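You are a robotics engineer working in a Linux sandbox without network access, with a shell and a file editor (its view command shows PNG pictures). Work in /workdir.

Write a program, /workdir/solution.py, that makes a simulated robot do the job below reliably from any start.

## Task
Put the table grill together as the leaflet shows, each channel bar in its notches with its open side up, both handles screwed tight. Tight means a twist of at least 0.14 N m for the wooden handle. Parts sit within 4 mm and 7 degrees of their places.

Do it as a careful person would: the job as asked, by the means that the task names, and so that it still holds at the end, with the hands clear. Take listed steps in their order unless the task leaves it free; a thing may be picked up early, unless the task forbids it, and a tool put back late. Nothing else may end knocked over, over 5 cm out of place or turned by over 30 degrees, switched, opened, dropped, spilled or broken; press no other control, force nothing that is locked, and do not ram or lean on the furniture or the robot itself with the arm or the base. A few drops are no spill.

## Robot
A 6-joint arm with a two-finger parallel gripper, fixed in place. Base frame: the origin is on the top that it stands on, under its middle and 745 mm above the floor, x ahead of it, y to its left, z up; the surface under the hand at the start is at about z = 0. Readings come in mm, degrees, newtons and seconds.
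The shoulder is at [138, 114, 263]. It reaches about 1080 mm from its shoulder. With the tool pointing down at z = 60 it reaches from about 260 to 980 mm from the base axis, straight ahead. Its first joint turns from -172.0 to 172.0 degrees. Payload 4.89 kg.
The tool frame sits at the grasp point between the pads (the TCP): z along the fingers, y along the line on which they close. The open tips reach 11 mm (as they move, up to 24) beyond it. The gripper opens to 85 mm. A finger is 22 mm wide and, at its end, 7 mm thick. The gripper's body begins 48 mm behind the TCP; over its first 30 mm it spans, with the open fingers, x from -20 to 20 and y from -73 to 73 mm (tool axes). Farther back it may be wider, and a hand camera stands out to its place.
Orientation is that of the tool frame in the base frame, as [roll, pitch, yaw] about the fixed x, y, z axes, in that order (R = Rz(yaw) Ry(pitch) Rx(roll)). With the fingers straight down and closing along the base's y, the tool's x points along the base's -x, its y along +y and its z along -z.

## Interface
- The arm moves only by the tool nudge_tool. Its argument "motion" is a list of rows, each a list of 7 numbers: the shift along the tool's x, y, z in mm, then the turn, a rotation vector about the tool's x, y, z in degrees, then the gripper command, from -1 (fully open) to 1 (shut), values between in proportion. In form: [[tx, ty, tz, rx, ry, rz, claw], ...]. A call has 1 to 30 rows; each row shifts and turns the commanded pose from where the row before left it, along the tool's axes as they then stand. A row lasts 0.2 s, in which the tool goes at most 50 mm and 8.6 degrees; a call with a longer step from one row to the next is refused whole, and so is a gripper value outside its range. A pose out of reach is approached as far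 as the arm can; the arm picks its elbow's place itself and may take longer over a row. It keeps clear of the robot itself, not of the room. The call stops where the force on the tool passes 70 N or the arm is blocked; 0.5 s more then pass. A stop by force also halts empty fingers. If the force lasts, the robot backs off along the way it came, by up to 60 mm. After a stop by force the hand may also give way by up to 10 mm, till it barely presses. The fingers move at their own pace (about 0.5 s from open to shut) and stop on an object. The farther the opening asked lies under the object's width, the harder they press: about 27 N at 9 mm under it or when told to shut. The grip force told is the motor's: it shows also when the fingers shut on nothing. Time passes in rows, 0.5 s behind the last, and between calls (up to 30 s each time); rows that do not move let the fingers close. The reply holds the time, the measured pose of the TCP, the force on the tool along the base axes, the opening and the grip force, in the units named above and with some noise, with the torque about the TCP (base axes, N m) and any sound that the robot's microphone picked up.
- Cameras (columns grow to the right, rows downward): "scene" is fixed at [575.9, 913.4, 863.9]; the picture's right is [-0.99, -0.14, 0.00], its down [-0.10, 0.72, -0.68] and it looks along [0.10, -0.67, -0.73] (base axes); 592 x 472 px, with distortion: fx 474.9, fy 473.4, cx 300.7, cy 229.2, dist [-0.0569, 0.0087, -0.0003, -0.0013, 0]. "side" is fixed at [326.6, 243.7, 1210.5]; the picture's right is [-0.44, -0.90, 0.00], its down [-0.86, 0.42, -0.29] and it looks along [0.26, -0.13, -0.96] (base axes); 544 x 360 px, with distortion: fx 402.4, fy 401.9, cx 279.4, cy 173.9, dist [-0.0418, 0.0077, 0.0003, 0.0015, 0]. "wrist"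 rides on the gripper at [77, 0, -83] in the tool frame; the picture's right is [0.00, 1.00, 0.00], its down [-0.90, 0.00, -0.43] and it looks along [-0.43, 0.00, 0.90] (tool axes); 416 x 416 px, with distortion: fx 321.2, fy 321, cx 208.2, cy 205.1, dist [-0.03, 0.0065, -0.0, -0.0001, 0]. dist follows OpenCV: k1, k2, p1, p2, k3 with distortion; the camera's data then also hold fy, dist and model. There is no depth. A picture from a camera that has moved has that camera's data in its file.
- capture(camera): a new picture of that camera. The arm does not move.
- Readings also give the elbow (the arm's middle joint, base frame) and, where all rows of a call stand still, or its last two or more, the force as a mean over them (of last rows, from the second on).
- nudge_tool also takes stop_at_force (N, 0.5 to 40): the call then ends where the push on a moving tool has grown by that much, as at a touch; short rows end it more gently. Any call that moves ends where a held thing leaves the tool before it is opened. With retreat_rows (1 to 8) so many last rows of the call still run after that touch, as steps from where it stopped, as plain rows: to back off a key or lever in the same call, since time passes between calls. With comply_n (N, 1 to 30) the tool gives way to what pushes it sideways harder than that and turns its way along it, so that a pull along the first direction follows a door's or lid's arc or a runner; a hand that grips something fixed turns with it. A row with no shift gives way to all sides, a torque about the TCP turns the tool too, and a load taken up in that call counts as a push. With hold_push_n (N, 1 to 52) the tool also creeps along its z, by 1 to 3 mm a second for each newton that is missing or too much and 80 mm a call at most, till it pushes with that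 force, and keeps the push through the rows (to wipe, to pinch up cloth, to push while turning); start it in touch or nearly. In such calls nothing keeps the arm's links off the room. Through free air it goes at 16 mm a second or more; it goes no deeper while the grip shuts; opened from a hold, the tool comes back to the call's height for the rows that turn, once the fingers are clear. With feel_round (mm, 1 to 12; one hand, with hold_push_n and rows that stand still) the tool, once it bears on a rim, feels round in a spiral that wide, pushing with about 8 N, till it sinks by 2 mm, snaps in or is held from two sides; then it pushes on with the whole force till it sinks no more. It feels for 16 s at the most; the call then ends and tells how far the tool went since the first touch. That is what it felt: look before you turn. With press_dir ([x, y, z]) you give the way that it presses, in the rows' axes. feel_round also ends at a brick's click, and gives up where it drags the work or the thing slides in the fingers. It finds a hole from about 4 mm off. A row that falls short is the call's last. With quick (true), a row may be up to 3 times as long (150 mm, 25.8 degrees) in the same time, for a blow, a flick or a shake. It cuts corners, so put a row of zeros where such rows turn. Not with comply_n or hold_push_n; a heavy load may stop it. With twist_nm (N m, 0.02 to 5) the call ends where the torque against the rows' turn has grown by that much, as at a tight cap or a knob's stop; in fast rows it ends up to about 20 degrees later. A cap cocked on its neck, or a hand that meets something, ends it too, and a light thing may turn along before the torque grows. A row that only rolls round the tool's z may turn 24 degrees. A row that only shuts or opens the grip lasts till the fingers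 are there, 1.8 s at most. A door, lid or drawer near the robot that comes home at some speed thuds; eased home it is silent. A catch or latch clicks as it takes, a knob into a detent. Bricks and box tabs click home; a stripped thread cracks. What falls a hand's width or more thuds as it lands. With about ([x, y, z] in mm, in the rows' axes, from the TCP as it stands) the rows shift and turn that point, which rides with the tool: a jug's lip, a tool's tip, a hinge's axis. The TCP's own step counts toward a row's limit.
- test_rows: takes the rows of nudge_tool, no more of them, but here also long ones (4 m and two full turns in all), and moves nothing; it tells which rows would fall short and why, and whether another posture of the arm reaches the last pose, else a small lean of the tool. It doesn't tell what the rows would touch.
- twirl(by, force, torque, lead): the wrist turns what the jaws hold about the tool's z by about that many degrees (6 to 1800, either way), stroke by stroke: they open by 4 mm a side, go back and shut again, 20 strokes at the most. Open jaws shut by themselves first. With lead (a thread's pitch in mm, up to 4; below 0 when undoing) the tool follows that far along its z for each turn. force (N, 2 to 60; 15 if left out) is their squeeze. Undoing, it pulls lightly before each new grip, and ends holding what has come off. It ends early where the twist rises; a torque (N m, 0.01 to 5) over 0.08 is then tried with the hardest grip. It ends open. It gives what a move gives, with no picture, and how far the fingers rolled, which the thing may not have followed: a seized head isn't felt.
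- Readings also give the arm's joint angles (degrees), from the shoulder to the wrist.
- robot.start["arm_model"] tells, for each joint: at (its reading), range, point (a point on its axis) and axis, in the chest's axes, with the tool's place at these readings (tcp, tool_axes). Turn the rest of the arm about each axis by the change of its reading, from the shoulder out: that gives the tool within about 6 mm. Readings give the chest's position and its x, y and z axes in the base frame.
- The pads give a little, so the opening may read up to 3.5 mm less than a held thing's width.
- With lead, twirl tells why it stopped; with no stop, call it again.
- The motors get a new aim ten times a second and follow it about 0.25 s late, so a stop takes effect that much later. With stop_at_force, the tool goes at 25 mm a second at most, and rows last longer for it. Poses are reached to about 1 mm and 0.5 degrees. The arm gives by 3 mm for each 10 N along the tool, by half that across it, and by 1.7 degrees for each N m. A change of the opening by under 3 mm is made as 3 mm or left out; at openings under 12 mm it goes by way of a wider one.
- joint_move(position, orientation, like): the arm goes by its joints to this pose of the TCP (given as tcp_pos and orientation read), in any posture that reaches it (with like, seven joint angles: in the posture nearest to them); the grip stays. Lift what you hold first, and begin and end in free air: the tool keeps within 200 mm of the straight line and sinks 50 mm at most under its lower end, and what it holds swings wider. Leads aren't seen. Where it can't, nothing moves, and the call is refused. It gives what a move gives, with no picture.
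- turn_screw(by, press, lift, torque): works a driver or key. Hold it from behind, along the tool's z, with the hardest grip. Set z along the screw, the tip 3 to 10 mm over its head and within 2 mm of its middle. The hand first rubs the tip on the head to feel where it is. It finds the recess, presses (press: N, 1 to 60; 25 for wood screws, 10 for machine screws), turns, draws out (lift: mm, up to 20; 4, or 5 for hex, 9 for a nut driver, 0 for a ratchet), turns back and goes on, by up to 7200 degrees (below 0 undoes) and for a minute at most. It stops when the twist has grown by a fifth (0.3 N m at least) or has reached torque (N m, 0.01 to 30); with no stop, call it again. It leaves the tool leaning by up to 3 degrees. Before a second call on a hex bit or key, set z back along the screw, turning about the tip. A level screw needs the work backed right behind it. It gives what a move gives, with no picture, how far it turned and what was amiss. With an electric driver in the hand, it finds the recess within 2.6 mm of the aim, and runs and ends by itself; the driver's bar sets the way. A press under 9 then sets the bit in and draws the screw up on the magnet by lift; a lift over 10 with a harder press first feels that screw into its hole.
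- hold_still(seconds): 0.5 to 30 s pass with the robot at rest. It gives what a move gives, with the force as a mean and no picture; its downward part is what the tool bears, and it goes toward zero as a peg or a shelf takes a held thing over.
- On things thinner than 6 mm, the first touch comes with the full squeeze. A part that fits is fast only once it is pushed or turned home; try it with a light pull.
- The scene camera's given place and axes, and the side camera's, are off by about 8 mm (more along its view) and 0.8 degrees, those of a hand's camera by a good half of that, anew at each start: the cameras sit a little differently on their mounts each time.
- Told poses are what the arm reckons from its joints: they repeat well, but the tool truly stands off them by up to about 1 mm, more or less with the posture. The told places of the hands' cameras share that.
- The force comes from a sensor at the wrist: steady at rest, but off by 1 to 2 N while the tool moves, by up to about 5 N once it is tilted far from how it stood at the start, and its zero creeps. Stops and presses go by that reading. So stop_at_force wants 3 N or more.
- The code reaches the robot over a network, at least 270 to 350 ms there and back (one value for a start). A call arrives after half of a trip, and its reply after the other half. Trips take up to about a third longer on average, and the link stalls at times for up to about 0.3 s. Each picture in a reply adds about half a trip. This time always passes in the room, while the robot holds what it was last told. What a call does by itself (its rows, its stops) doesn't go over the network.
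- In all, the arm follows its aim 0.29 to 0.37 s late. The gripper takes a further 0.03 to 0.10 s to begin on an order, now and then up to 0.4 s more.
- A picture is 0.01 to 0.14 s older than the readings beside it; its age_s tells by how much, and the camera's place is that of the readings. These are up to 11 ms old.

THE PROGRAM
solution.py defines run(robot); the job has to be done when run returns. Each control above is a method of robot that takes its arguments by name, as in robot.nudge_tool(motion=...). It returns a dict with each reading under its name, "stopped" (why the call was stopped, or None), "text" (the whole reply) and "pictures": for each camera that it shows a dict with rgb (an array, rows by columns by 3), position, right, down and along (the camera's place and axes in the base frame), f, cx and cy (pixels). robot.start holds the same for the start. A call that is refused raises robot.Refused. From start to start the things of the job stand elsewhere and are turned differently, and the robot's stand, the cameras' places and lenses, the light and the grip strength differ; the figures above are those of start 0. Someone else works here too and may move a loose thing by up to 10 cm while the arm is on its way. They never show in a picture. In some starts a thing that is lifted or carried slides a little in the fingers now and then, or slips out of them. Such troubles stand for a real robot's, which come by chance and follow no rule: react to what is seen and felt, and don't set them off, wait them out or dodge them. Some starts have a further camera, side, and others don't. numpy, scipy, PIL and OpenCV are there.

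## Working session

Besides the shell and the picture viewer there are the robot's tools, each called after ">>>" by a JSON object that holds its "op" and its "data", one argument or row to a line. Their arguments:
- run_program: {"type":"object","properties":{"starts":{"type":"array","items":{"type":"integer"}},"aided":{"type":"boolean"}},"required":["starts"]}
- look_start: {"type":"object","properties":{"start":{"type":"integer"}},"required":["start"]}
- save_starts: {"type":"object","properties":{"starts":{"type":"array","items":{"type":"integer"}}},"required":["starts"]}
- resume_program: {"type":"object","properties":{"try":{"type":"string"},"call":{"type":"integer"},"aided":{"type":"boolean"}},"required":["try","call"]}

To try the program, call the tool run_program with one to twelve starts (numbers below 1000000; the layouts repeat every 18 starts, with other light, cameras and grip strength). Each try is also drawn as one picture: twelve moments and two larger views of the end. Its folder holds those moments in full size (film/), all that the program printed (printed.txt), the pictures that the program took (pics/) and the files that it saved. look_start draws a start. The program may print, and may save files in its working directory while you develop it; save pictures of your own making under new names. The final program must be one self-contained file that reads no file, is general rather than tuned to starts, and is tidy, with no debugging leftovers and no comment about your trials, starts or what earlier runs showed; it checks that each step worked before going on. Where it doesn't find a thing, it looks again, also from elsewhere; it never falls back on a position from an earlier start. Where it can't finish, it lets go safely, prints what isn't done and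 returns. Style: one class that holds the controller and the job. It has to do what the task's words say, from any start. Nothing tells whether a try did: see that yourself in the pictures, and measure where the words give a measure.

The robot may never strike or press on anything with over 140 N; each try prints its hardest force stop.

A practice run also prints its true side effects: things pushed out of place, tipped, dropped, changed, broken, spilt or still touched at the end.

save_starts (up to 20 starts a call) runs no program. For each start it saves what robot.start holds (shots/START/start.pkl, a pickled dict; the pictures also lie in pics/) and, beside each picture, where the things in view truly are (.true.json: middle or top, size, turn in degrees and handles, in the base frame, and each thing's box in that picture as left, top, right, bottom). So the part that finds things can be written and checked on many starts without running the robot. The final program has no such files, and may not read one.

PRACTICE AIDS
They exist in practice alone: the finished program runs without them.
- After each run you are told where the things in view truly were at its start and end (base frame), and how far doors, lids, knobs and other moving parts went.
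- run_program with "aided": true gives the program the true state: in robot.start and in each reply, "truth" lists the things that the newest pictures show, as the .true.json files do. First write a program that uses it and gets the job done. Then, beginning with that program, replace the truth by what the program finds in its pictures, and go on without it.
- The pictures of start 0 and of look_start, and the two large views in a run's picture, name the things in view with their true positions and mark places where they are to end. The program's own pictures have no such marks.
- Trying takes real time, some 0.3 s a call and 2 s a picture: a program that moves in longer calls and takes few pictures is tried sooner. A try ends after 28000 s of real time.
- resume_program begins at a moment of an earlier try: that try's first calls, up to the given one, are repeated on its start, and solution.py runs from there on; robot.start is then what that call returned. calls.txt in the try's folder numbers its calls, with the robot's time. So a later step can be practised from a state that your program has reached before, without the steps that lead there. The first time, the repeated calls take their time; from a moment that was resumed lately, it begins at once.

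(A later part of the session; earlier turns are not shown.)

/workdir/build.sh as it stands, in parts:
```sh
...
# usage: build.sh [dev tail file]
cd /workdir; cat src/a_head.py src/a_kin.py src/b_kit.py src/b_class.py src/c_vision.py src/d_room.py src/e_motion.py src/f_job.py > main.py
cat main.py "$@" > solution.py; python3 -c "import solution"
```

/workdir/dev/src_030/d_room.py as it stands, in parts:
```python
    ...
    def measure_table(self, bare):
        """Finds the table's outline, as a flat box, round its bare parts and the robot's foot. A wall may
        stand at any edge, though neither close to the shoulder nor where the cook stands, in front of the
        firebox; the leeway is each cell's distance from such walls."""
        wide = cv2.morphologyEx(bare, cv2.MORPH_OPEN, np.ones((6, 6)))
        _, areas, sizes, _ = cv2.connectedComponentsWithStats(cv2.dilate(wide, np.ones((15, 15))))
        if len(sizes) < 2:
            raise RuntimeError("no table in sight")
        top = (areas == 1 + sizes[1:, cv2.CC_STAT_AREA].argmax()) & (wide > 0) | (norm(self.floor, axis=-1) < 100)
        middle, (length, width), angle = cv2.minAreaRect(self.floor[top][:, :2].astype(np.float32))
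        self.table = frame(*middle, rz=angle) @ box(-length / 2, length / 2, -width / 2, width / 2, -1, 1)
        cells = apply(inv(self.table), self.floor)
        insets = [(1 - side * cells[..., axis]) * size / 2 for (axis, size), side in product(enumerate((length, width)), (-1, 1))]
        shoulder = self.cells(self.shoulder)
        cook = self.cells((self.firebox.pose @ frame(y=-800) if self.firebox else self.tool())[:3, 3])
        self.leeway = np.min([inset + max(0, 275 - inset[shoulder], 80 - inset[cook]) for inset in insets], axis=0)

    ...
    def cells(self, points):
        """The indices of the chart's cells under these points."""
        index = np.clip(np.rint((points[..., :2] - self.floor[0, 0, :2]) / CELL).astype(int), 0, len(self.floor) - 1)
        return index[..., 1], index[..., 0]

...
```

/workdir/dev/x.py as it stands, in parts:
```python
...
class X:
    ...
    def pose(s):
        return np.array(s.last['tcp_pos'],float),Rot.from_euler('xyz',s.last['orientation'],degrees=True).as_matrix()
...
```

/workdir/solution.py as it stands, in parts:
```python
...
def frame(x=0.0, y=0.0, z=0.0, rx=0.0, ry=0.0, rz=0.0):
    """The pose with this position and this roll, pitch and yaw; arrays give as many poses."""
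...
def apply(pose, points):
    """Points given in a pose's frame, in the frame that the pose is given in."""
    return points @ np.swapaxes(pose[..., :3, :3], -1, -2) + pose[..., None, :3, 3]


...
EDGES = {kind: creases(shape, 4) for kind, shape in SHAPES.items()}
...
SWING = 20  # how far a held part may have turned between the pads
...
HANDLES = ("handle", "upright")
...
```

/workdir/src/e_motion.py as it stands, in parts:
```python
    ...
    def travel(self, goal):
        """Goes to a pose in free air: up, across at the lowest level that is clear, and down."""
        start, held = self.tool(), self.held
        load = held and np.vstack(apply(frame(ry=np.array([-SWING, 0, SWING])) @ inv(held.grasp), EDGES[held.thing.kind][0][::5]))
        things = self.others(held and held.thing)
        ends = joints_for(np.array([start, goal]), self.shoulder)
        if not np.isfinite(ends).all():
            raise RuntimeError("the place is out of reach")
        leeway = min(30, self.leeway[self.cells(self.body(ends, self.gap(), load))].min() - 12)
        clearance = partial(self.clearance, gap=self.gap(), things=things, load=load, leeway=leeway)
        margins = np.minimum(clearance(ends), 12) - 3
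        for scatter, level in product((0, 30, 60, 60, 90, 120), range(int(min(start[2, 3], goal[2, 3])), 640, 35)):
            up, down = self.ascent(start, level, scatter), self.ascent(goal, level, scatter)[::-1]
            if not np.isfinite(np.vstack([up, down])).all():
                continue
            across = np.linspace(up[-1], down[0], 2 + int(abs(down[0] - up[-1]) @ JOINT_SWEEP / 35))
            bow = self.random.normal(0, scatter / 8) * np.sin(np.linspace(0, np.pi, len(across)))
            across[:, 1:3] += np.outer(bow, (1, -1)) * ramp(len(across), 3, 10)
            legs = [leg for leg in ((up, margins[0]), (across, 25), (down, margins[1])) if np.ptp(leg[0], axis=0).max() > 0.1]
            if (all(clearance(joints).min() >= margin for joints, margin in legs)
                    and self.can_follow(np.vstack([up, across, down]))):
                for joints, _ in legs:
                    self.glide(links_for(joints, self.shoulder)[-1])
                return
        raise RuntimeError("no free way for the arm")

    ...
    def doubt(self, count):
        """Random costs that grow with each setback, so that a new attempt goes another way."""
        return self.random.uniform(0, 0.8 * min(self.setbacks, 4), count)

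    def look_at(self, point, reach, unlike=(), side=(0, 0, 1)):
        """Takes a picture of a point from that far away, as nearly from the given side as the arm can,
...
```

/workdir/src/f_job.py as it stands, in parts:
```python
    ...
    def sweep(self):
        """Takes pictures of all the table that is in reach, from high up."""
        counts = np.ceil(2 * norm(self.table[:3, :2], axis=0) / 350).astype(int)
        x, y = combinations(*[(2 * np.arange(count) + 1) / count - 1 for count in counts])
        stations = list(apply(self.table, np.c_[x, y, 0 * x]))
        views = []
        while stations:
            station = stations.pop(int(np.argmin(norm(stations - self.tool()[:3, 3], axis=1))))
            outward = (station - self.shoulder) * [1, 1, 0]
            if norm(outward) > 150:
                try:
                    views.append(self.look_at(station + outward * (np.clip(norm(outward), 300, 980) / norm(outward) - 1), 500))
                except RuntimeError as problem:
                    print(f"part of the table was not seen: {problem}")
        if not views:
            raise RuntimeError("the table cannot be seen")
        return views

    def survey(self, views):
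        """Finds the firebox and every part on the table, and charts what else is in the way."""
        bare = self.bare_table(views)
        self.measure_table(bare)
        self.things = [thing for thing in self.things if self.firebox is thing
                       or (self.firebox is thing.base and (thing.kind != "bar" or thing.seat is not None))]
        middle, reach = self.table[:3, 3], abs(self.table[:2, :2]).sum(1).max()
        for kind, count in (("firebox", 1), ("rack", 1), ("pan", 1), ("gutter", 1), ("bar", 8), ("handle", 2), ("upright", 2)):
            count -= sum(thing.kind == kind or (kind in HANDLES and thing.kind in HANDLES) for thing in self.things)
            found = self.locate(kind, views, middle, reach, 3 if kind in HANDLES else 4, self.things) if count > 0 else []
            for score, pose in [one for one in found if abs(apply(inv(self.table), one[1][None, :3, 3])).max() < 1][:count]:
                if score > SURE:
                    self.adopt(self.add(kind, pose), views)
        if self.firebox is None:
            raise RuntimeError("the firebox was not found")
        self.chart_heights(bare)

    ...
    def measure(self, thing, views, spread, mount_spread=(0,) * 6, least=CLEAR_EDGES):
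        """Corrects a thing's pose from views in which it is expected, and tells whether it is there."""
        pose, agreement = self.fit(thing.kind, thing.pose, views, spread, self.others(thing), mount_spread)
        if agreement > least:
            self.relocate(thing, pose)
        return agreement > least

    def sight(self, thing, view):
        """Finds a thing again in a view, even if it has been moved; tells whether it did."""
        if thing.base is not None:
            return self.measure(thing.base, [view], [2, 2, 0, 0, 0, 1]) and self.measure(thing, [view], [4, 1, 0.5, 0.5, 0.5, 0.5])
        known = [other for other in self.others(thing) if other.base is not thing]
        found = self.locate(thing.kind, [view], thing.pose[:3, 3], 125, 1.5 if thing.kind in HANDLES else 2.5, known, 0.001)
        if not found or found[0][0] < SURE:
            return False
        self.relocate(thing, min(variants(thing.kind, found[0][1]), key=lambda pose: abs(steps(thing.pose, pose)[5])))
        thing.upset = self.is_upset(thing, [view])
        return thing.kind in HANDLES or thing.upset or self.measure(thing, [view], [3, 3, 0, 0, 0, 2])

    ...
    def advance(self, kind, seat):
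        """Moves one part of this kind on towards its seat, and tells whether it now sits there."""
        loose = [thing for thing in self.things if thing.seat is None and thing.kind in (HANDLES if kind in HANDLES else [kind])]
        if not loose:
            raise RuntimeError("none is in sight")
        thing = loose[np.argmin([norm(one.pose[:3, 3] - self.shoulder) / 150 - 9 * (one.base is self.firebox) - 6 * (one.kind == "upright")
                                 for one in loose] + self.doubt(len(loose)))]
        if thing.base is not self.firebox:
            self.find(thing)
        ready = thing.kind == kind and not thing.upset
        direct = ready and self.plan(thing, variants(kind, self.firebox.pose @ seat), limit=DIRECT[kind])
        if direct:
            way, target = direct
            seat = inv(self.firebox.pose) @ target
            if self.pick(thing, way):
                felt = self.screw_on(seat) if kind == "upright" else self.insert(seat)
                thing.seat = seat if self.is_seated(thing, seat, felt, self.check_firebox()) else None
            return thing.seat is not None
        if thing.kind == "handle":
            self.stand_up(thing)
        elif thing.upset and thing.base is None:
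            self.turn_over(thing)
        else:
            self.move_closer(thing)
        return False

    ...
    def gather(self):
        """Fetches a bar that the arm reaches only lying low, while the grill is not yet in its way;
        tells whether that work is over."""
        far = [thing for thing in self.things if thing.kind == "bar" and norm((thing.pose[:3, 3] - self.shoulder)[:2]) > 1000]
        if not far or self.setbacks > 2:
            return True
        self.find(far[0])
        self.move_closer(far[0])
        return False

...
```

```bash
cd /workdir && python3 - <<'EOF'
import re
def sub(f,a,b):
    s=open(f).read(); assert s.count(a)==1,(f,a,s.count(a)); open(f,'w').write(s.replace(a,b))
sub('src/d_room.py',"""        insets = [(1 - side * cells[..., axis]) * size / 2 for (axis, size), side in product(enumerate((length, width)), (-1, 1))]
""","""        insets = [(1 - side * cells[..., axis]) * size / 2
                  for (axis, size), side in product(enumerate((length, width)), (-1, 1))]
""")
sub('src/e_motion.py',"""        load = held and np.vstack(apply(frame(ry=np.array([-SWING, 0, SWING])) @ inv(held.grasp), EDGES[held.thing.kind][0][::5]))
""","""        swings = frame(ry=np.array([-SWING, 0, SWING]))
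        load = held and np.vstack(apply(swings @ inv(held.grasp), EDGES[held.thing.kind][0][::5]))
""")
sub('src/e_motion.py',"""            legs = [leg for leg in ((up, margins[0]), (across, 25), (down, margins[1])) if np.ptp(leg[0], axis=0).max() > 0.1]
""","""            legs = [leg for leg in ((up, margins[0]), (across, 25), (down, margins[1]))
                    if np.ptp(leg[0], axis=0).max() > 0.1]
""")
sub('src/f_job.py',"""                try:
                    views.append(self.look_at(station + outward * (np.clip(norm(outward), 300, 980) / norm(outward) - 1), 500))
""","""                station = station + outward * (np.clip(norm(outward), 300, 980) / norm(outward) - 1)
                try:
                    views.append(self.look_at(station, 500))
""")
sub('src/f_job.py',"""        for kind, count in (("firebox", 1), ("rack", 1), ("pan", 1), ("gutter", 1), ("bar", 8), ("handle", 2), ("upright", 2)):
""","""        for kind, count in dict(firebox=1, rack=1, pan=1, gutter=1, bar=8, handle=2, upright=2).items():
""")
sub('src/f_job.py',"""            return self.measure(thing.base, [view], [2, 2, 0, 0, 0, 1]) and self.measure(thing, [view], [4, 1, 0.5, 0.5, 0.5, 0.5])
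""","""            return (self.measure(thing.base, [view], [2, 2, 0, 0, 0, 1])
                    and self.measure(thing, [view], [4, 1, 0.5, 0.5, 0.5, 0.5]))
""")
sub('src/f_job.py',"""        loose = [thing for thing in self.things if thing.seat is None and thing.kind in (HANDLES if kind in HANDLES else [kind])]
""","""        kinds = HANDLES if kind in HANDLES else [kind]
        loose = [thing for thing in self.things if thing.seat is None and thing.kind in kinds]
""")
sub('src/f_job.py',"""        thing = loose[np.argmin([norm(one.pose[:3, 3] - self.shoulder) / 150 - 9 * (one.base is self.firebox) - 6 * (one.kind == "upright")
                                 for one in loose] + self.doubt(len(loose)))]
""","""        costs = [norm(one.pose[:3, 3] - self.shoulder) / 150 - 9 * (one.base is self.firebox) - 6 * (one.kind == "upright")
                 for one in loose]
        thing = loose[np.argmin(costs + self.doubt(len(loose)))]
""")
sub('src/f_job.py',"""        far = [thing for thing in self.things if thing.kind == "bar" and norm((thing.pose[:3, 3] - self.shoulder)[:2]) > 1000]
""","""        far = [thing for thing in self.things
               if thing.kind == "bar" and norm((thing.pose[:3, 3] - self.shoulder)[:2]) > 1000]
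""")
EOF
./build.sh dev/log.py && (OMP_NUM_THREADS=1 timeout 500 python3 dev/kin.py 13-17) 2>&1 | tail; ./build.sh && cp -r src dev/src_032 && cp solution.py dev/solution_032.py && md5sum solution.py && diff dev/solution_030.py solution.py; python3 -m pyflakes solution.py 2>&1 | head
```

```text
13 sim 1110 calls 622 cpu 9 downs 2  0 []
14 sim 1169 calls 647 cpu 9 downs 3  0 []
15 sim 1187 calls 673 cpu 18 downs 3  0 []
16 sim 1143 calls 631 cpu 20 downs 2  0 []
17 sim 1139 calls 640 cpu 16 downs 3  6 [(18, 'hand', 'beg', 86), (18, 'hand', 'beg', 91), (18, 'hand', 'beg', 94)]
d133495a090974cbf48dbd3ca4b606dd  solution.py
639c639,640
<         insets = [(1 - side * cells[..., axis]) * size / 2 for (axis, size), side in product(enumerate((length, width)), (-1, 1))]
---
>         insets = [(1 - side * cells[..., axis]) * size / 2
>                   for (axis, size), side in product(enumerate((length, width)), (-1, 1))]
759c760,761
<         load = held and np.vstack(apply(frame(ry=np.array([-SWING, 0, SWING])) @ inv(held.grasp), EDGES[held.thing.kind][0][::5]))
---
>         swings = frame(ry=np.array([-SWING, 0, SWING]))
>         load = held and np.vstack(apply(swings @ inv(held.grasp), EDGES[held.thing.kind][0][::5]))
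774c776,777
<             legs = [leg for leg in ((up, margins[0]), (across, 25), (down, margins[1])) if np.ptp(leg[0], axis=0).max() > 0.1]
---
>             legs = [leg for leg in ((up, margins[0]), (across, 25), (down, margins[1]))
>                     if np.ptp(leg[0], axis=0).max() > 0.1]
833a837,838
>             if thing.base is None:  # the knuckles give the firebox a wider berth where they can
>                 totals[i] += min(4, self.tightness(pick, ways[i].opening + 12, [self.firebox]))
869a875
>                 station = station + outward * (np.clip(norm(outward), 300, 980) / norm(outward) - 1)
871c877
<                     views.append(self.look_at(station + outward * (np.clip(norm(outward), 300, 980) / norm(outward) - 1), 500))
---
>                     views.append(self.look_at(station, 500))
885c891
<         for kind, count in (("firebox", 1), ("rack", 1), ("pan", 1), ("gutter", 1), ("bar", 8), ("handle", 2), ("upright", 2)):
---
>         for kind, count in dict(firebox=1, rack=1, pan=1, gutter=1, bar=8, handle=2, upright=2).items():
948c954,955
<             return self.measure(thing.base, [view], [2, 2, 0, 0, 0, 1]) and self.measure(thing, [view], [4, 1, 0.5, 0.5, 0.5, 0.5])
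---
>             return (self.measure(thing.base, [view], [2, 2, 0, 0, 0, 1])
>                     and self.measure(thing, [view], [4, 1, 0.5, 0.5, 0.5, 0.5]))
1133c1140,1141
<         loose = [thing for thing in self.things if thing.seat is None and thing.kind in (HANDLES if kind in HANDLES else [kind])]
---
>         kinds = HANDLES if kind in HANDLES else [kind]
>         loose = [thing for thing in self.things if thing.seat is None and thing.kind in kinds]
1136,1137c1144,1146
<         thing = loose[np.argmin([norm(one.pose[:3, 3] - self.shoulder) / 150 - 9 * (one.base is self.firebox) - 6 * (one.kind == "upright")
<                                  for one in loose] + self.doubt(len(loose)))]
---
>         costs = [norm(one.pose[:3, 3] - self.shoulder) / 150 - 9 * (one.base is self.firebox) - 6 * (one.kind == "upright")
>                  for one in loose]
>         thing = loose[np.argmin(costs + self.doubt(len(loose)))]
1195c1204,1205
<         far = [thing for thing in self.things if thing.kind == "bar" and norm((thing.pose[:3, 3] - self.shoulder)[:2]) > 1000]
---
>         far = [thing for thing in self.things
>                if thing.kind == "bar" and norm((thing.pose[:3, 3] - self.shoulder)[:2]) > 1000]
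python3.13: No module named pyflakes
```

>>> {"op": "run_program", "data": {
  "starts": [141,159,124,125,126,127,128,129,130,131,132,133],
  "aided": false
}}

```text
start 141: the program ran to its end; ended at 1297 s after 677 calls; force stops 0; side effects: none; picture: runs/032_start141/film.png
truly, at the start (base frame, mm): table grill firebox middle [550.0, -280.0, 51.0], turned -180.0 degrees; ember pan middle [58.0, -309.0, 21.0], turned -33.0 degrees; grease gutter middle [631.0, -125.0, 9.0], turned 1.0 degrees; notched rail middle [307.0, -294.0, 26.0], turned -93.0 degrees; notched rail middle [265.0, -292.0, 26.0], turned -93.0 degrees; wind shield middle [223.0, -290.0, 49.0], turned -93.0 degrees; channel bar middle [902.0, -200.0, 8.0], turned -96.0 degrees; channel bar middle [867.0, -243.0, 8.0], turned -89.0 degrees; channel bar middle [1005.0, -312.0, 8.0], turned 107.0 degrees; channel bar middle [830.0, 7.0, 8.0], turned 98.0 degrees; channel bar middle [891.0, -379.0, 8.0], turned -94.0 degrees; channel bar middle [892.0, -480.0, 8.0], turned 121.0 degrees; channel bar middle [677.0, -560.0, 8.0], turned -57.0 degrees; channel bar middle [872.0, -586.0, 8.0], turned 82.0 degrees; wooden handle middle [631.0, -53.0, 14.0], turned -72.0 degrees; wooden handle middle [384.0, -121.0, 14.0], turned -123.0 degrees
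truly, at the end (base frame, mm): table grill firebox middle [549.0, -280.0, 51.0], turned 180.0 degrees; ember pan middle [550.0, -295.0, 61.0], turned -1.0 degrees; grease gutter middle [549.0, -196.0, 77.0], turned 180.0 degrees; notched rail middle [549.0, -340.0, 92.0], turned 0.0 degrees; notched rail middle [550.0, -245.0, 87.0], turned 0.0 degrees; wind shield middle [549.0, -374.0, 116.0], turned 0.0 degrees; channel bar middle [534.0, -279.0, 104.0], turned 0.0 degrees; channel bar middle [566.0, -278.0, 104.0], turned 180.0 degrees; channel bar middle [437.0, -280.0, 104.0], turned 180.0 degrees; channel bar middle [629.0, -279.0, 104.0], turned 0.0 degrees; channel bar middle [502.0, -279.0, 104.0], turned 0.0 degrees; channel bar middle [469.0, -279.0, 104.0], turned 180.0 degrees; channel bar middle [598.0, -279.0, 104.0], turned 180.0 degrees; channel bar middle [662.0, -279.0, 104.0], turned 180.0 degrees; wooden handle middle [727.0, -293.0, 93.0], turned 29.0 degrees; wooden handle middle [371.0, -292.0, 93.0], turned 35.0 degrees
the grill is put together

start 159: the program ran to its end; ended at 1527 s after 754 calls; force stops 0; side effects: none; picture: runs/032_start159/film.png
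truly, at the start (base frame, mm): table grill firebox middle [550.0, -280.0, 51.0], turned -180.0 degrees; ember pan middle [58.0, -309.0, 21.0], turned -33.0 degrees; grease gutter middle [631.0, -125.0, 9.0], turned 1.0 degrees; notched rail middle [307.0, -294.0, 26.0], turned -93.0 degrees; notched rail middle [265.0, -292.0, 26.0], turned -93.0 degrees; wind shield middle [223.0, -290.0, 49.0], turned -93.0 degrees; channel bar middle [902.0, -200.0, 8.0], turned -96.0 degrees; channel bar middle [867.0, -243.0, 8.0], turned -89.0 degrees; channel bar middle [1005.0, -312.0, 8.0], turned 107.0 degrees; channel bar middle [830.0, 7.0, 8.0], turned 98.0 degrees; channel bar middle [891.0, -379.0, 8.0], turned -94.0 degrees; channel bar middle [892.0, -480.0, 8.0], turned 121.0 degrees; channel bar middle [677.0, -560.0, 8.0], turned -57.0 degrees; channel bar middle [872.0, -586.0, 8.0], turned 82.0 degrees; wooden handle middle [631.0, -53.0, 14.0], turned -72.0 degrees; wooden handle middle [384.0, -121.0, 14.0], turned -123.0 degrees
truly, at the end (base frame, mm): table grill firebox middle [550.0, -280.0, 51.0], turned 180.0 degrees; ember pan middle [550.0, -295.0, 61.0], turned 0.0 degrees; grease gutter middle [551.0, -197.0, 77.0], turned 180.0 degrees; notched rail middle [550.0, -340.0, 92.0], turned 0.0 degrees; notched rail middle [550.0, -245.0, 87.0], turned 0.0 degrees; wind shield middle [549.0, -373.0, 116.0], turned 0.0 degrees; channel bar middle [566.0, -280.0, 104.0], turned 0.0 degrees; channel bar middle [599.0, -279.0, 104.0], turned 180.0 degrees; channel bar middle [438.0, -279.0, 104.0], turned 180.0 degrees; channel bar middle [662.0, -279.0, 104.0], turned 0.0 degrees; channel bar middle [533.0, -279.0, 104.0], turned 0.0 degrees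; channel bar middle [503.0, -279.0, 104.0], turned 180.0 degrees; channel bar middle [630.0, -279.0, 104.0], turned 180.0 degrees; channel bar middle [471.0, -280.0, 104.0], turned 180.0 degrees; wooden handle middle [728.0, -293.0, 93.0], turned 46.0 degrees; wooden handle middle [372.0, -292.0, 93.0], turned 46.0 degrees
getting ready: the fingers did not shut on it
the grill is put together

start 124: the program ran to its end; ended at 1513 s after 751 calls; force stops 0; side effects: none; picture: runs/032_start124/film.png
truly, at the start (base frame, mm): table grill firebox middle [513.0, 45.0, 51.0], turned -135.0 degrees; ember pan middle [248.0, -338.0, 21.0], turned -20.0 degrees; grease gutter middle [293.0, 229.0, 9.0], turned 38.0 degrees; notched rail middle [384.0, -159.0, 26.0], turned -40.0 degrees; notched rail middle [357.0, -191.0, 26.0], turned -40.0 degrees; wind shield middle [330.0, -223.0, 49.0], turned -40.0 degrees; channel bar middle [736.0, 256.0, 8.0], turned -170.0 degrees; channel bar middle [684.0, 18.0, 8.0], turned -48.0 degrees; channel bar middle [577.0, 443.0, 8.0], turned -45.0 degrees; channel bar middle [928.0, 73.0, 8.0], turned 115.0 degrees; channel bar middle [791.0, -84.0, 8.0], turned 107.0 degrees; channel bar middle [876.0, 138.0, 8.0], turned -57.0 degrees; channel bar middle [918.0, 273.0, 8.0], turned -37.0 degrees; channel bar middle [737.0, 4.0, 8.0], turned 130.0 degrees; wooden handle middle [854.0, 360.0, 14.0], turned -64.0 degrees; wooden handle middle [385.0, 177.0, 14.0], turned 142.0 degrees
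truly, at the end (base frame, mm): table grill firebox middle [513.0, 46.0, 51.0], turned -135.0 degrees; ember pan middle [524.0, 33.0, 61.0], turned 45.0 degrees; grease gutter middle [455.0, 106.0, 77.0], turned -135.0 degrees; notched rail middle [556.0, 3.0, 92.0], turned 45.0 degrees; notched rail middle [489.0, 71.0, 87.0], turned 45.0 degrees; wind shield middle [578.0, -22.0, 116.0], turned 45.0 degrees; channel bar middle [572.0, 102.0, 104.0], turned 45.0 degrees; channel bar middle [594.0, 124.0, 104.0], turned -136.0 degrees; channel bar middle [525.0, 58.0, 104.0], turned -135.0 degrees; channel bar middle [457.0, -9.0, 104.0], turned 45.0 degrees; channel bar middle [502.0, 36.0, 104.0], turned 45.0 degrees; channel bar middle [480.0, 13.0, 104.0], turned 45.0 degrees; channel bar middle [435.0, -33.0, 104.0], turned 45.0 degrees; channel bar middle [547.0, 80.0, 104.0], turned 45.0 degrees; wooden handle middle [649.0, 162.0, 93.0], turned 90.0 degrees; wooden handle middle [395.0, -89.0, 93.0], turned 84.0 degrees
channel bar 2: it slipped out of the fingers
the grill is put together

start 125: the program ran to its end; ended at 1515 s after 779 calls; force stops 0; side effects: none; picture: runs/032_start125/film.png
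truly, at the start (base frame, mm): table grill firebox middle [533.0, -322.0, 51.0], turned -176.0 degrees; ember pan middle [73.0, -298.0, 21.0], turned -91.0 degrees; grease gutter middle [322.0, -83.0, 9.0], turned 20.0 degrees; notched rail middle [288.0, -366.0, 26.0], turned -86.0 degrees; notched rail middle [246.0, -369.0, 26.0], turned -86.0 degrees; wind shield middle [204.0, -372.0, 49.0], turned -86.0 degrees; channel bar middle [745.0, -106.0, 8.0], turned 81.0 degrees; channel bar middle [843.0, -262.0, 8.0], turned -93.0 degrees; channel bar middle [899.0, -196.0, 8.0], turned 105.0 degrees; channel bar middle [920.0, -323.0, 8.0], turned -87.0 degrees; channel bar middle [643.0, -535.0, 8.0], turned 136.0 degrees; channel bar middle [858.0, -460.0, 8.0], turned 66.0 degrees; channel bar middle [844.0, -569.0, 8.0], turned 81.0 degrees; channel bar middle [831.0, -662.0, 8.0], turned 94.0 degrees; wooden handle middle [788.0, -366.0, 14.0], turned 166.0 degrees; wooden handle middle [599.0, -108.0, 14.0], turned 56.0 degrees
truly, at the end (base frame, mm): table grill firebox middle [533.0, -321.0, 51.0], turned -177.0 degrees; ember pan middle [532.0, -336.0, 61.0], turned 3.0 degrees; grease gutter middle [528.0, -237.0, 77.0], turned -177.0 degrees; notched rail middle [537.0, -380.0, 92.0], turned 3.0 degrees; notched rail middle [531.0, -286.0, 87.0], turned 3.0 degrees; wind shield middle [539.0, -414.0, 116.0], turned 3.0 degrees; channel bar middle [646.0, -313.0, 104.0], turned -177.0 degrees; channel bar middle [550.0, -319.0, 104.0], turned 3.0 degrees; channel bar middle [517.0, -320.0, 104.0], turned 3.0 degrees; channel bar middle [486.0, -322.0, 104.0], turned 3.0 degrees; channel bar middle [582.0, -318.0, 104.0], turned 3.0 degrees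; channel bar middle [454.0, -323.0, 104.0], turned -177.0 degrees; channel bar middle [422.0, -325.0, 104.0], turned -177.0 degrees; channel bar middle [613.0, -314.0, 104.0], turned -177.0 degrees; wooden handle middle [711.0, -323.0, 93.0], turned 53.0 degrees; wooden handle middle [356.0, -344.0, 93.0], turned -124.0 degrees
getting ready: it slipped out of the fingers
the grill is put together

start 126: the program ran to its end; ended at 3246 s after 2184 calls; force stops 0; side effects: none; picture: runs/032_start126/film.png
truly, at the start (base frame, mm): table grill firebox middle [585.0, 119.0, 51.0], turned -140.0 degrees; ember pan middle [299.0, -302.0, 21.0], turned -53.0 degrees; grease gutter middle [484.0, 251.0, 9.0], turned -135.0 degrees; notched rail middle [415.0, -77.0, 26.0], turned -47.0 degrees; notched rail middle [384.0, -105.0, 26.0], turned -47.0 degrees; wind shield middle [354.0, -134.0, 49.0], turned -47.0 degrees; channel bar middle [741.0, 475.0, 8.0], turned -174.0 degrees; channel bar middle [487.0, 451.0, 8.0], turned -105.0 degrees; channel bar middle [854.0, 390.0, 8.0], turned -53.0 degrees; channel bar middle [923.0, 193.0, 8.0], turned -34.0 degrees; channel bar middle [817.0, 32.0, 8.0], turned 122.0 degrees; channel bar middle [914.0, 336.0, 8.0], turned -61.0 degrees; channel bar middle [1073.0, 282.0, 8.0], turned -144.0 degrees; channel bar middle [1046.0, 119.0, 8.0], turned 129.0 degrees; wooden handle middle [413.0, 349.0, 14.0], turned -63.0 degrees; wooden handle middle [305.0, 161.0, 14.0], turned -160.0 degrees
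truly, at the end (base frame, mm): table grill firebox middle [584.0, 119.0, 51.0], turned -140.0 degrees; ember pan middle [593.0, 108.0, 61.0], turned 40.0 degrees; grease gutter middle [532.0, 182.0, 77.0], turned 40.0 degrees; notched rail middle [623.0, 73.0, 92.0], turned 40.0 degrees; notched rail middle [562.0, 146.0, 87.0], turned 40.0 degrees; wind shield middle [645.0, 48.0, 116.0], turned 40.0 degrees; channel bar middle [620.0, 151.0, 104.0], turned 40.0 degrees; channel bar middle [670.0, 191.0, 104.0], turned 41.0 degrees; channel bar middle [571.0, 109.0, 104.0], turned -140.0 degrees; channel bar middle [596.0, 130.0, 104.0], turned -139.0 degrees; channel bar middle [645.0, 172.0, 104.0], turned 40.0 degrees; channel bar middle [547.0, 89.0, 104.0], turned 40.0 degrees; channel bar middle [1129.0, 353.0, 8.0], turned -150.0 degrees; channel bar middle [523.0, 68.0, 104.0], turned -140.0 degrees; wooden handle middle [729.0, 224.0, 93.0], turned 84.0 degrees; wooden handle middle [457.0, -6.0, 93.0], turned 55.0 degrees
getting ready: the fingers did not shut on it
getting ready: there is no way to grip the bar
getting ready: there is no way to grip the bar
channel bar 8: there is no way to grip the bar
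channel bar 8: there is no way to grip the bar
channel bar 8: there is no way to grip the bar
channel bar 8: there is no way to grip the bar
channel bar 8: there is no way to grip the bar
channel bar 8: there is no way to grip the bar
channel bar 8: there is no way to grip the bar
channel bar 8: there is no way to grip the bar
channel bar 8: there is no way to grip the bar
channel bar 8: there is no way to grip the bar
channel bar 8: there is no way to grip the bar
channel bar 8: there is no way to grip the bar
channel bar 8: there is no way to grip the bar
channel bar 8: there is no way to grip the bar
channel bar 8: there is no way to grip the bar
channel bar 8: there is no way to grip the bar
channel bar 8: there is no way to grip the bar
channel bar 8: there is no way to grip the bar
channel bar 8: there is no way to grip the bar
channel bar 8: there is no way to grip the bar
not done: channel bar 8

start 127: the program ran to its end; ended at 1471 s after 763 calls; force stops 0; side effects: none; picture: runs/032_start127/film.png
truly, at the start (base frame, mm): table grill firebox middle [400.0, -330.0, 51.0], turned -180.0 degrees; ember pan middle [-88.0, -335.0, 21.0], turned -165.0 degrees; grease gutter middle [304.0, -92.0, 9.0], turned -7.0 degrees; notched rail middle [162.0, -390.0, 26.0], turned -89.0 degrees; notched rail middle [120.0, -390.0, 26.0], turned -89.0 degrees; wind shield middle [78.0, -391.0, 49.0], turned -89.0 degrees; channel bar middle [683.0, -171.0, 8.0], turned -150.0 degrees; channel bar middle [774.0, -310.0, 8.0], turned -79.0 degrees; channel bar middle [857.0, -404.0, 8.0], turned -102.0 degrees; channel bar middle [746.0, -626.0, 8.0], turned 89.0 degrees; channel bar middle [625.0, -476.0, 8.0], turned 1.0 degrees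; channel bar middle [764.0, -507.0, 8.0], turned -68.0 degrees; channel bar middle [393.0, -528.0, 8.0], turned 82.0 degrees; channel bar middle [568.0, -555.0, 8.0], turned -165.0 degrees; wooden handle middle [474.0, -166.0, 14.0], turned -167.0 degrees; wooden handle middle [324.0, -474.0, 14.0], turned 172.0 degrees
truly, at the end (base frame, mm): table grill firebox middle [400.0, -329.0, 51.0], turned 180.0 degrees; ember pan middle [401.0, -344.0, 61.0], turned -180.0 degrees; grease gutter middle [400.0, -246.0, 77.0], turned 0.0 degrees; notched rail middle [400.0, -389.0, 92.0], turned 0.0 degrees; notched rail middle [401.0, -294.0, 87.0], turned 0.0 degrees; wind shield middle [401.0, -423.0, 116.0], turned 0.0 degrees; channel bar middle [481.0, -329.0, 104.0], turned 180.0 degrees; channel bar middle [385.0, -329.0, 104.0], turned 180.0 degrees; channel bar middle [321.0, -328.0, 104.0], turned 180.0 degrees; channel bar middle [289.0, -329.0, 104.0], turned -180.0 degrees; channel bar middle [448.0, -329.0, 104.0], turned -180.0 degrees; channel bar middle [353.0, -329.0, 104.0], turned 0.0 degrees; channel bar middle [513.0, -329.0, 104.0], turned 180.0 degrees; channel bar middle [417.0, -329.0, 104.0], turned 0.0 degrees; wooden handle middle [222.0, -342.0, 93.0], turned 43.0 degrees; wooden handle middle [578.0, -342.0, 93.0], turned 37.0 degrees
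channel bar 2: it slipped out of the fingers
the grill is put together

start 128: the program ran to its end; ended at 1669 s after 874 calls; force stops 0; side effects: none; picture: runs/032_start128/film.png
truly, at the start (base frame, mm): table grill firebox middle [400.0, -330.0, 51.0], turned -180.0 degrees; ember pan middle [-77.0, -440.0, 21.0], turned 170.0 degrees; grease gutter middle [402.0, -57.0, 9.0], turned -92.0 degrees; notched rail middle [167.0, -413.0, 26.0], turned -92.0 degrees; notched rail middle [125.0, -411.0, 26.0], turned -92.0 degrees; wind shield middle [83.0, -409.0, 49.0], turned -92.0 degrees; channel bar middle [662.0, -128.0, 8.0], turned -24.0 degrees; channel bar middle [785.0, -309.0, 8.0], turned -102.0 degrees; channel bar middle [543.0, -537.0, 8.0], turned 92.0 degrees; channel bar middle [703.0, -383.0, 8.0], turned -98.0 degrees; channel bar middle [754.0, -435.0, 8.0], turned -90.0 degrees; channel bar middle [695.0, -486.0, 8.0], turned 80.0 degrees; channel bar middle [666.0, -701.0, 8.0], turned 78.0 degrees; channel bar middle [783.0, -583.0, 8.0], turned -96.0 degrees; wooden handle middle [505.0, -152.0, 14.0], turned -130.0 degrees; wooden handle middle [377.0, -497.0, 14.0], turned 146.0 degrees
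truly, at the end (base frame, mm): table grill firebox middle [399.0, -329.0, 51.0], turned 180.0 degrees; ember pan middle [400.0, -344.0, 61.0], turned 179.0 degrees; grease gutter middle [401.0, -246.0, 77.0], turned -1.0 degrees; notched rail middle [399.0, -389.0, 92.0], turned 0.0 degrees; notched rail middle [400.0, -294.0, 87.0], turned -1.0 degrees; wind shield middle [400.0, -423.0, 116.0], turned 0.0 degrees; channel bar middle [512.0, -328.0, 104.0], turned 179.0 degrees; channel bar middle [415.0, -328.0, 104.0], turned -1.0 degrees; channel bar middle [480.0, -327.0, 104.0], turned -1.0 degrees; channel bar middle [447.0, -328.0, 104.0], turned -1.0 degrees; channel bar middle [351.0, -327.0, 104.0], turned 179.0 degrees; channel bar middle [384.0, -327.0, 104.0], turned -1.0 degrees; channel bar middle [320.0, -327.0, 104.0], turned 179.0 degrees; channel bar middle [288.0, -327.0, 104.0], turned -1.0 degrees; wooden handle middle [221.0, -341.0, 93.0], turned -93.0 degrees; wooden handle middle [577.0, -343.0, 93.0], turned 36.0 degrees
right handle: it slipped out of the fingers
ember pan: it slipped out of the fingers
ember pan: it slipped out of the fingers
the grill is put together

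start 129: the program ran to its end; ended at 1535 s after 791 calls; force stops 0; side effects: none; picture: runs/032_start129/film.png
truly, at the start (base frame, mm): table grill firebox middle [487.0, -324.0, 51.0], turned 178.0 degrees; ember pan middle [-6.0, -400.0, 21.0], turned 165.0 degrees; grease gutter middle [362.0, -49.0, 9.0], turned 171.0 degrees; notched rail middle [242.0, -390.0, 26.0], turned -87.0 degrees; notched rail middle [200.0, -392.0, 26.0], turned -87.0 degrees; wind shield middle [159.0, -394.0, 49.0], turned -87.0 degrees; channel bar middle [915.0, -203.0, 8.0], turned 140.0 degrees; channel bar middle [724.0, -363.0, 8.0], turned 177.0 degrees; channel bar middle [836.0, -340.0, 8.0], turned -83.0 degrees; channel bar middle [861.0, -394.0, 8.0], turned -83.0 degrees; channel bar middle [845.0, -448.0, 8.0], turned -81.0 degrees; channel bar middle [554.0, -529.0, 8.0], turned 135.0 degrees; channel bar middle [780.0, -643.0, 8.0], turned 99.0 degrees; channel bar middle [866.0, -540.0, 8.0], turned 96.0 degrees; wooden handle middle [740.0, -116.0, 14.0], turned 177.0 degrees; wooden handle middle [381.0, -531.0, 14.0], turned 22.0 degrees
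truly, at the end (base frame, mm): table grill firebox middle [487.0, -323.0, 51.0], turned 178.0 degrees; ember pan middle [486.0, -339.0, 61.0], turned 178.0 degrees; grease gutter middle [490.0, -241.0, 77.0], turned 178.0 degrees; notched rail middle [486.0, -384.0, 92.0], turned -2.0 degrees; notched rail middle [488.0, -288.0, 87.0], turned -2.0 degrees; wind shield middle [485.0, -417.0, 116.0], turned -2.0 degrees; channel bar middle [503.0, -323.0, 104.0], turned -2.0 degrees; channel bar middle [567.0, -325.0, 104.0], turned 178.0 degrees; channel bar middle [535.0, -325.0, 104.0], turned 179.0 degrees; channel bar middle [471.0, -322.0, 104.0], turned 178.0 degrees; channel bar middle [439.0, -321.0, 104.0], turned -2.0 degrees; channel bar middle [600.0, -327.0, 104.0], turned -2.0 degrees; channel bar middle [408.0, -321.0, 104.0], turned -2.0 degrees; channel bar middle [376.0, -320.0, 104.0], turned 178.0 degrees; wooden handle middle [664.0, -342.0, 93.0], turned 37.0 degrees; wooden handle middle [309.0, -331.0, 93.0], turned 25.0 degrees
channel bar 7: it slipped out of the fingers
the grill is put together

start 130: the program ran to its end; ended at 1461 s after 760 calls; force stops 0; side effects: none; picture: runs/032_start130/film.png
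truly, at the start (base frame, mm): table grill firebox middle [550.0, -280.0, 51.0], turned 180.0 degrees; ember pan middle [81.0, -362.0, 21.0], turned -50.0 degrees; grease gutter middle [605.0, -3.0, 9.0], turned 133.0 degrees; notched rail middle [314.0, -319.0, 26.0], turned -93.0 degrees; notched rail middle [272.0, -317.0, 26.0], turned -93.0 degrees; wind shield middle [230.0, -315.0, 49.0], turned -93.0 degrees; channel bar middle [895.0, -215.0, 8.0], turned -90.0 degrees; channel bar middle [638.0, -502.0, 8.0], turned -177.0 degrees; channel bar middle [882.0, -285.0, 8.0], turned 88.0 degrees; channel bar middle [825.0, 4.0, 8.0], turned 163.0 degrees; channel bar middle [933.0, -342.0, 8.0], turned 82.0 degrees; channel bar middle [758.0, -509.0, 8.0], turned 94.0 degrees; channel bar middle [925.0, -416.0, 8.0], turned -92.0 degrees; channel bar middle [954.0, -550.0, 8.0], turned -167.0 degrees; wooden handle middle [745.0, -106.0, 14.0], turned -97.0 degrees; wooden handle middle [426.0, -30.0, 14.0], turned 37.0 degrees
truly, at the end (base frame, mm): table grill firebox middle [550.0, -279.0, 51.0], turned 180.0 degrees; ember pan middle [551.0, -295.0, 61.0], turned 0.0 degrees; grease gutter middle [551.0, -196.0, 77.0], turned 179.0 degrees; notched rail middle [550.0, -340.0, 92.0], turned 0.0 degrees; notched rail middle [551.0, -244.0, 87.0], turned 0.0 degrees; wind shield middle [550.0, -373.0, 116.0], turned 0.0 degrees; channel bar middle [566.0, -279.0, 104.0], turned -1.0 degrees; channel bar middle [631.0, -279.0, 104.0], turned -1.0 degrees; channel bar middle [503.0, -279.0, 104.0], turned 179.0 degrees; channel bar middle [599.0, -279.0, 104.0], turned -1.0 degrees; channel bar middle [470.0, -279.0, 104.0], turned 179.0 degrees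; channel bar middle [534.0, -278.0, 104.0], turned -1.0 degrees; channel bar middle [439.0, -281.0, 104.0], turned -1.0 degrees; channel bar middle [663.0, -280.0, 104.0], turned -1.0 degrees; wooden handle middle [728.0, -293.0, 93.0], turned 29.0 degrees; wooden handle middle [372.0, -292.0, 93.0], turned 45.0 degrees
channel bar 8: it slipped out of the fingers
the grill is put together

start 131: the program ran to its end; ended at 1532 s after 845 calls; force stops 0; side effects: none; picture: runs/032_start131/film.png
truly, at the start (base frame, mm): table grill firebox middle [350.0, -510.0, 51.0], turned -85.0 degrees; ember pan middle [301.0, -919.0, 21.0], turned 0.0 degrees; grease gutter middle [59.0, -437.0, 9.0], turned -55.0 degrees; notched rail middle [395.0, -746.0, 26.0], turned 0.0 degrees; notched rail middle [395.0, -788.0, 26.0], turned 0.0 degrees; wind shield middle [395.0, -830.0, 49.0], turned 0.0 degrees; channel bar middle [295.0, -181.0, 8.0], turned 6.0 degrees; channel bar middle [421.0, -163.0, 8.0], turned 19.0 degrees; channel bar middle [232.0, -115.0, 8.0], turned -167.0 degrees; channel bar middle [474.0, -280.0, 8.0], turned -92.0 degrees; channel bar middle [338.0, -189.0, 8.0], turned -179.0 degrees; channel bar middle [485.0, -155.0, 8.0], turned 0.0 degrees; channel bar middle [643.0, -113.0, 8.0], turned -99.0 degrees; channel bar middle [660.0, -308.0, 8.0], turned -176.0 degrees; wooden handle middle [156.0, -251.0, 14.0], turned -41.0 degrees; wooden handle middle [99.0, -838.0, 14.0], turned -144.0 degrees
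truly, at the end (base frame, mm): table grill firebox middle [349.0, -509.0, 51.0], turned -84.0 degrees; ember pan middle [362.0, -507.0, 61.0], turned -84.0 degrees; grease gutter middle [266.0, -518.0, 77.0], turned -84.0 degrees; notched rail middle [314.0, -512.0, 87.0], turned 96.0 degrees; notched rail middle [409.0, -503.0, 92.0], turned -84.0 degrees; wind shield middle [442.0, -500.0, 116.0], turned 96.0 degrees; channel bar middle [340.0, -428.0, 104.0], turned 95.0 degrees; channel bar middle [346.0, -492.0, 104.0], turned -85.0 degrees; channel bar middle [337.0, -397.0, 104.0], turned -84.0 degrees; channel bar middle [353.0, -556.0, 104.0], turned 95.0 degrees; channel bar middle [343.0, -460.0, 104.0], turned -85.0 degrees; channel bar middle [350.0, -525.0, 104.0], turned -84.0 degrees; channel bar middle [355.0, -589.0, 104.0], turned 95.0 degrees; channel bar middle [359.0, -621.0, 104.0], turned 95.0 degrees; wooden handle middle [379.0, -685.0, 93.0], turned 24.0 degrees; wooden handle middle [345.0, -331.0, 93.0], turned 115.0 degrees
right handle: it slipped out of the fingers
right handle: the fingers did not shut on it
the grill is put together

start 132: the program ran to its end; ended at 1576 s after 848 calls; force stops 0; side effects: none; picture: runs/032_start132/film.png
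truly, at the start (base frame, mm): table grill firebox middle [497.0, -319.0, 51.0], turned 179.0 degrees; ember pan middle [33.0, -347.0, 21.0], turned -90.0 degrees; grease gutter middle [481.0, -163.0, 9.0], turned -180.0 degrees; notched rail middle [260.0, -399.0, 26.0], turned -94.0 degrees; notched rail middle [218.0, -396.0, 26.0], turned -94.0 degrees; wind shield middle [176.0, -393.0, 49.0], turned -94.0 degrees; channel bar middle [806.0, -274.0, 8.0], turned 118.0 degrees; channel bar middle [788.0, -114.0, 8.0], turned 109.0 degrees; channel bar middle [722.0, -671.0, 8.0], turned -71.0 degrees; channel bar middle [938.0, -247.0, 8.0], turned -166.0 degrees; channel bar middle [887.0, -395.0, 8.0], turned -101.0 degrees; channel bar middle [805.0, -446.0, 8.0], turned 91.0 degrees; channel bar middle [568.0, -551.0, 8.0], turned 23.0 degrees; channel bar middle [710.0, -553.0, 8.0], turned -74.0 degrees; wooden handle middle [753.0, -379.0, 14.0], turned -76.0 degrees; wooden handle middle [441.0, -77.0, 14.0], turned 130.0 degrees
truly, at the end (base frame, mm): table grill firebox middle [497.0, -319.0, 51.0], turned 179.0 degrees; ember pan middle [495.0, -334.0, 61.0], turned -1.0 degrees; grease gutter middle [497.0, -236.0, 77.0], turned -1.0 degrees; notched rail middle [496.0, -379.0, 92.0], turned -1.0 degrees; notched rail middle [497.0, -284.0, 87.0], turned -1.0 degrees; wind shield middle [497.0, -413.0, 116.0], turned -1.0 degrees; channel bar middle [545.0, -317.0, 104.0], turned -1.0 degrees; channel bar middle [608.0, -319.0, 104.0], turned -1.0 degrees; channel bar middle [385.0, -316.0, 104.0], turned 179.0 degrees; channel bar middle [448.0, -319.0, 104.0], turned -1.0 degrees; channel bar middle [416.0, -316.0, 104.0], turned -1.0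 degrees; channel bar middle [481.0, -318.0, 104.0], turned -1.0 degrees; channel bar middle [576.0, -318.0, 104.0], turned 180.0 degrees; channel bar middle [512.0, -317.0, 104.0], turned 179.0 degrees; wooden handle middle [675.0, -334.0, 93.0], turned 41.0 degrees; wooden handle middle [319.0, -330.0, 93.0], turned -87.0 degrees
channel bar 8: the fingers did not shut on it
channel bar 8: the fingers did not shut on it
the grill is put together

start 133: the program ran to its end; ended at 1701 s after 1333 calls; force stops 0; side effects: none; picture: runs/032_start133/film.png
truly, at the start (base frame, mm): table grill firebox middle [306.0, -456.0, 51.0], turned -90.0 degrees; ember pan middle [316.0, -933.0, 21.0], turned 9.0 degrees; grease gutter middle [18.0, -560.0, 9.0], turned -83.0 degrees; notched rail middle [398.0, -727.0, 26.0], turned -15.0 degrees; notched rail middle [388.0, -768.0, 26.0], turned -15.0 degrees; wind shield middle [377.0, -808.0, 49.0], turned -15.0 degrees; channel bar middle [84.0, -287.0, 8.0], turned -176.0 degrees; channel bar middle [274.0, -75.0, 8.0], turned 26.0 degrees; channel bar middle [348.0, -155.0, 8.0], turned 1.0 degrees; channel bar middle [399.0, -135.0, 8.0], turned 176.0 degrees; channel bar middle [449.0, -137.0, 8.0], turned 0.0 degrees; channel bar middle [487.0, -192.0, 8.0], turned -2.0 degrees; channel bar middle [585.0, -372.0, 8.0], turned 114.0 degrees; channel bar middle [603.0, -174.0, 8.0], turned -45.0 degrees; wooden handle middle [182.0, -195.0, 14.0], turned 111.0 degrees; wooden handle middle [67.0, -760.0, 14.0], turned -153.0 degrees
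truly, at the end (base frame, mm): table grill firebox middle [306.0, -455.0, 51.0], turned -89.0 degrees; ember pan middle [319.0, -455.0, 61.0], turned -89.0 degrees; grease gutter middle [223.0, -458.0, 77.0], turned -89.0 degrees; notched rail middle [271.0, -456.0, 87.0], turned -89.0 degrees; notched rail middle [366.0, -454.0, 92.0], turned -89.0 degrees; wind shield middle [400.0, -454.0, 116.0], turned -89.0 degrees; channel bar middle [304.0, -375.0, 104.0], turned -89.0 degrees; channel bar middle [303.0, -344.0, 104.0], turned 92.0 degrees; channel bar middle [305.0, -407.0, 104.0], turned 91.0 degrees; channel bar middle [306.0, -439.0, 104.0], turned 91.0 degrees; channel bar middle [306.0, -471.0, 104.0], turned -89.0 degrees; channel bar middle [306.0, -503.0, 104.0], turned -89.0 degrees; channel bar middle [307.0, -568.0, 104.0], turned 91.0 degrees; channel bar middle [307.0, -535.0, 104.0], turned -89.0 degrees; wooden handle middle [321.0, -633.0, 93.0], turned 152.0 degrees; wooden handle middle [316.0, -277.0, 93.0], turned 128.0 degrees
right handle: the arm did not arrive: out of reach
right handle: the arm did not arrive: out of reach
the grill is put together
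```

```bash
cd /workdir && md5sum solution.py dev/solution_032.py && cat dev/ends.py && python3 dev/ends.py 032; ls runs/032_start126 | head; ls runs/032_start126/pics | head -40; sed -n 1,140p runs/032_start126/calls.txt | cut -c1-170
```

```text
d133495a090974cbf48dbd3ca4b606dd  solution.py
d133495a090974cbf48dbd3ca4b606dd  dev/solution_032.py
import cv2,glob,sys,numpy as np
ims=[]
for d in sorted(glob.glob(f'/workdir/runs/{sys.argv[1]}_start*')):
    fs=sorted(glob.glob(d+'/pics/*.png'),key=lambda f:int(f.split('/')[-1].split('_')[0]))
    im=np.hstack([cv2.resize(cv2.imread(f),(300,300),interpolation=cv2.INTER_AREA) for f in fs[-2:]]); cv2.putText(im,d.split('start')[-1],(4,18),0,0.6,(0,255,255),2); ims.append(im)
ims+=[0*ims[0]]*(-len(ims)%3)
cv2.imwrite('/workdir/v/m.png',np.vstack([np.hstack(ims[i:i+3]) for i in range(0,len(ims),3)]))
calls.txt
film
film.png
pics
printed.txt
solution.py
000_scene.json
000_scene.png
000_side.json
000_side.png
000_wrist.json
000_wrist.png
001_scene.json
001_scene.png
007_wrist.json
007_wrist.png
011_wrist.json
011_wrist.png
016_wrist.json
016_wrist.png
021_wrist.json
021_wrist.png
025_wrist.json
025_wrist.png
030_wrist.json
030_wrist.png
034_wrist.json
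034_wrist.png
039_wrist.json
039_wrist.png
044_wrist.json
044_wrist.png
051_wrist.json
051_wrist.png
056_wrist.json
056_wrist.png
061_wrist.json
061_wrist.png
066_wrist.json
066_wrist.png
070_wrist.json
070_wrist.png
075_wrist.json
075_wrist.png
080_wrist.json
080_wrist.png
1 0.2 s capture
2 0.7 s test_rows
3 1.2 s test_rows
4 3.1 s nudge_tool
5 5.8 s nudge_tool
6 6.1 s capture
7 6.6 s test_rows
8 6.9 s test_rows
9 10.2 s nudge_tool
10 10.6 s capture
11 11.0 s test_rows
12 11.3 s test_rows
13 14.7 s nudge_tool
14 15.0 s capture
15 15.5 s test_rows
16 15.8 s test_rows
17 18.7 s nudge_tool
18 19.0 s capture
19 19.5 s test_rows
20 19.8 s test_rows
21 22.6 s nudge_tool
22 22.9 s capture
23 23.3 s test_rows
24 23.7 s test_rows
25 26.8 s nudge_tool
26 27.1 s capture
27 27.6 s test_rows
28 27.9 s test_rows
29 31.0 s nudge_tool
30 31.4 s capture
31 31.8 s test_rows
32 32.1 s test_rows
33 35.5 s nudge_tool
34 35.8 s capture
35 36.2 s test_rows
36 36.5 s test_rows
37 38.7 s nudge_tool
38 39.0 s capture
39 39.4 s test_rows
40 39.8 s test_rows
41 42.2 s nudge_tool
42 47.3 s nudge_tool
43 49.6 s nudge_tool
44 50.0 s capture
45 50.4 s test_rows
46 50.8 s test_rows
47 54.1 s nudge_tool
48 54.4 s capture
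49 69.1 s test_rows
50 69.5 s test_rows
51 73.0 s nudge_tool
52 73.3 s capture
53 73.8 s test_rows
54 74.1 s test_rows
55 78.3 s nudge_tool
56 78.6 s capture
57 79.1 s test_rows
58 79.4 s test_rows
59 82.9 s nudge_tool
60 83.2 s capture
61 83.7 s test_rows
62 84.0 s test_rows
63 87.2 s nudge_tool
64 87.5 s capture
65 87.9 s test_rows
66 88.3 s test_rows
67 94.8 s nudge_tool
68 95.1 s capture
69 106.5 s test_rows
70 106.8 s test_rows
71 113.0 s nudge_tool
72 113.3 s capture
73 114.1 s test_rows
74 114.5 s test_rows
75 116.0 s nudge_tool
76 116.4 s test_rows
77 118.5 s nudge_tool
78 118.8 s capture
79 122.5 s nudge_tool
80 123.9 s nudge_tool
81 125.2 s nudge_tool
82 128.6 s nudge_tool
83 130.1 s nudge_tool
84 130.4 s test_rows
85 130.7 s test_rows
86 134.2 s nudge_tool
87 134.6 s capture
88 135.0 s test_rows
89 135.3 s test_rows
90 137.9 s nudge_tool
91 138.2 s capture
92 138.7 s test_rows
93 139.0 s test_rows
94 141.7 s nudge_tool
95 142.0 s capture
96 142.5 s test_rows
97 142.9 s test_rows
98 146.2 s nudge_tool
99 146.5 s capture
100 147.0 s test_rows
101 147.3 s test_rows
102 152.5 s nudge_tool
103 152.8 s capture
104 153.2 s test_rows
105 153.6 s test_rows
106 156.3 s nudge_tool
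107 156.6 s capture
108 157.1 s test_rows
109 157.4 s test_rows
110 160.1 s nudge_tool
111 160.4 s capture
112 160.9 s test_rows
113 161.2 s test_rows
114 164.0 s nudge_tool
115 164.3 s capture
116 164.8 s test_rows
117 165.1 s test_rows
118 169.4 s nudge_tool
119 169.7 s capture
120 170.2 s test_rows
121 170.6 s test_rows
122 173.1 s nudge_tool
123 178.2 s nudge_tool
124 180.6 s nudge_tool
125 180.9 s capture
126 181.4 s test_rows
127 181.7 s test_rows
128 184.4 s nudge_tool
129 184.7 s capture
130 185.2 s test_rows
131 185.5 s test_rows
132 189.1 s nudge_tool
133 189.4 s capture
134 189.9 s test_rows
135 190.2 s test_rows
136 195.4 s nudge_tool
137 195.7 s capture
138 196.2 s test_rows
139 196.5 s test_rows
140 200.0 s nudge_tool
```

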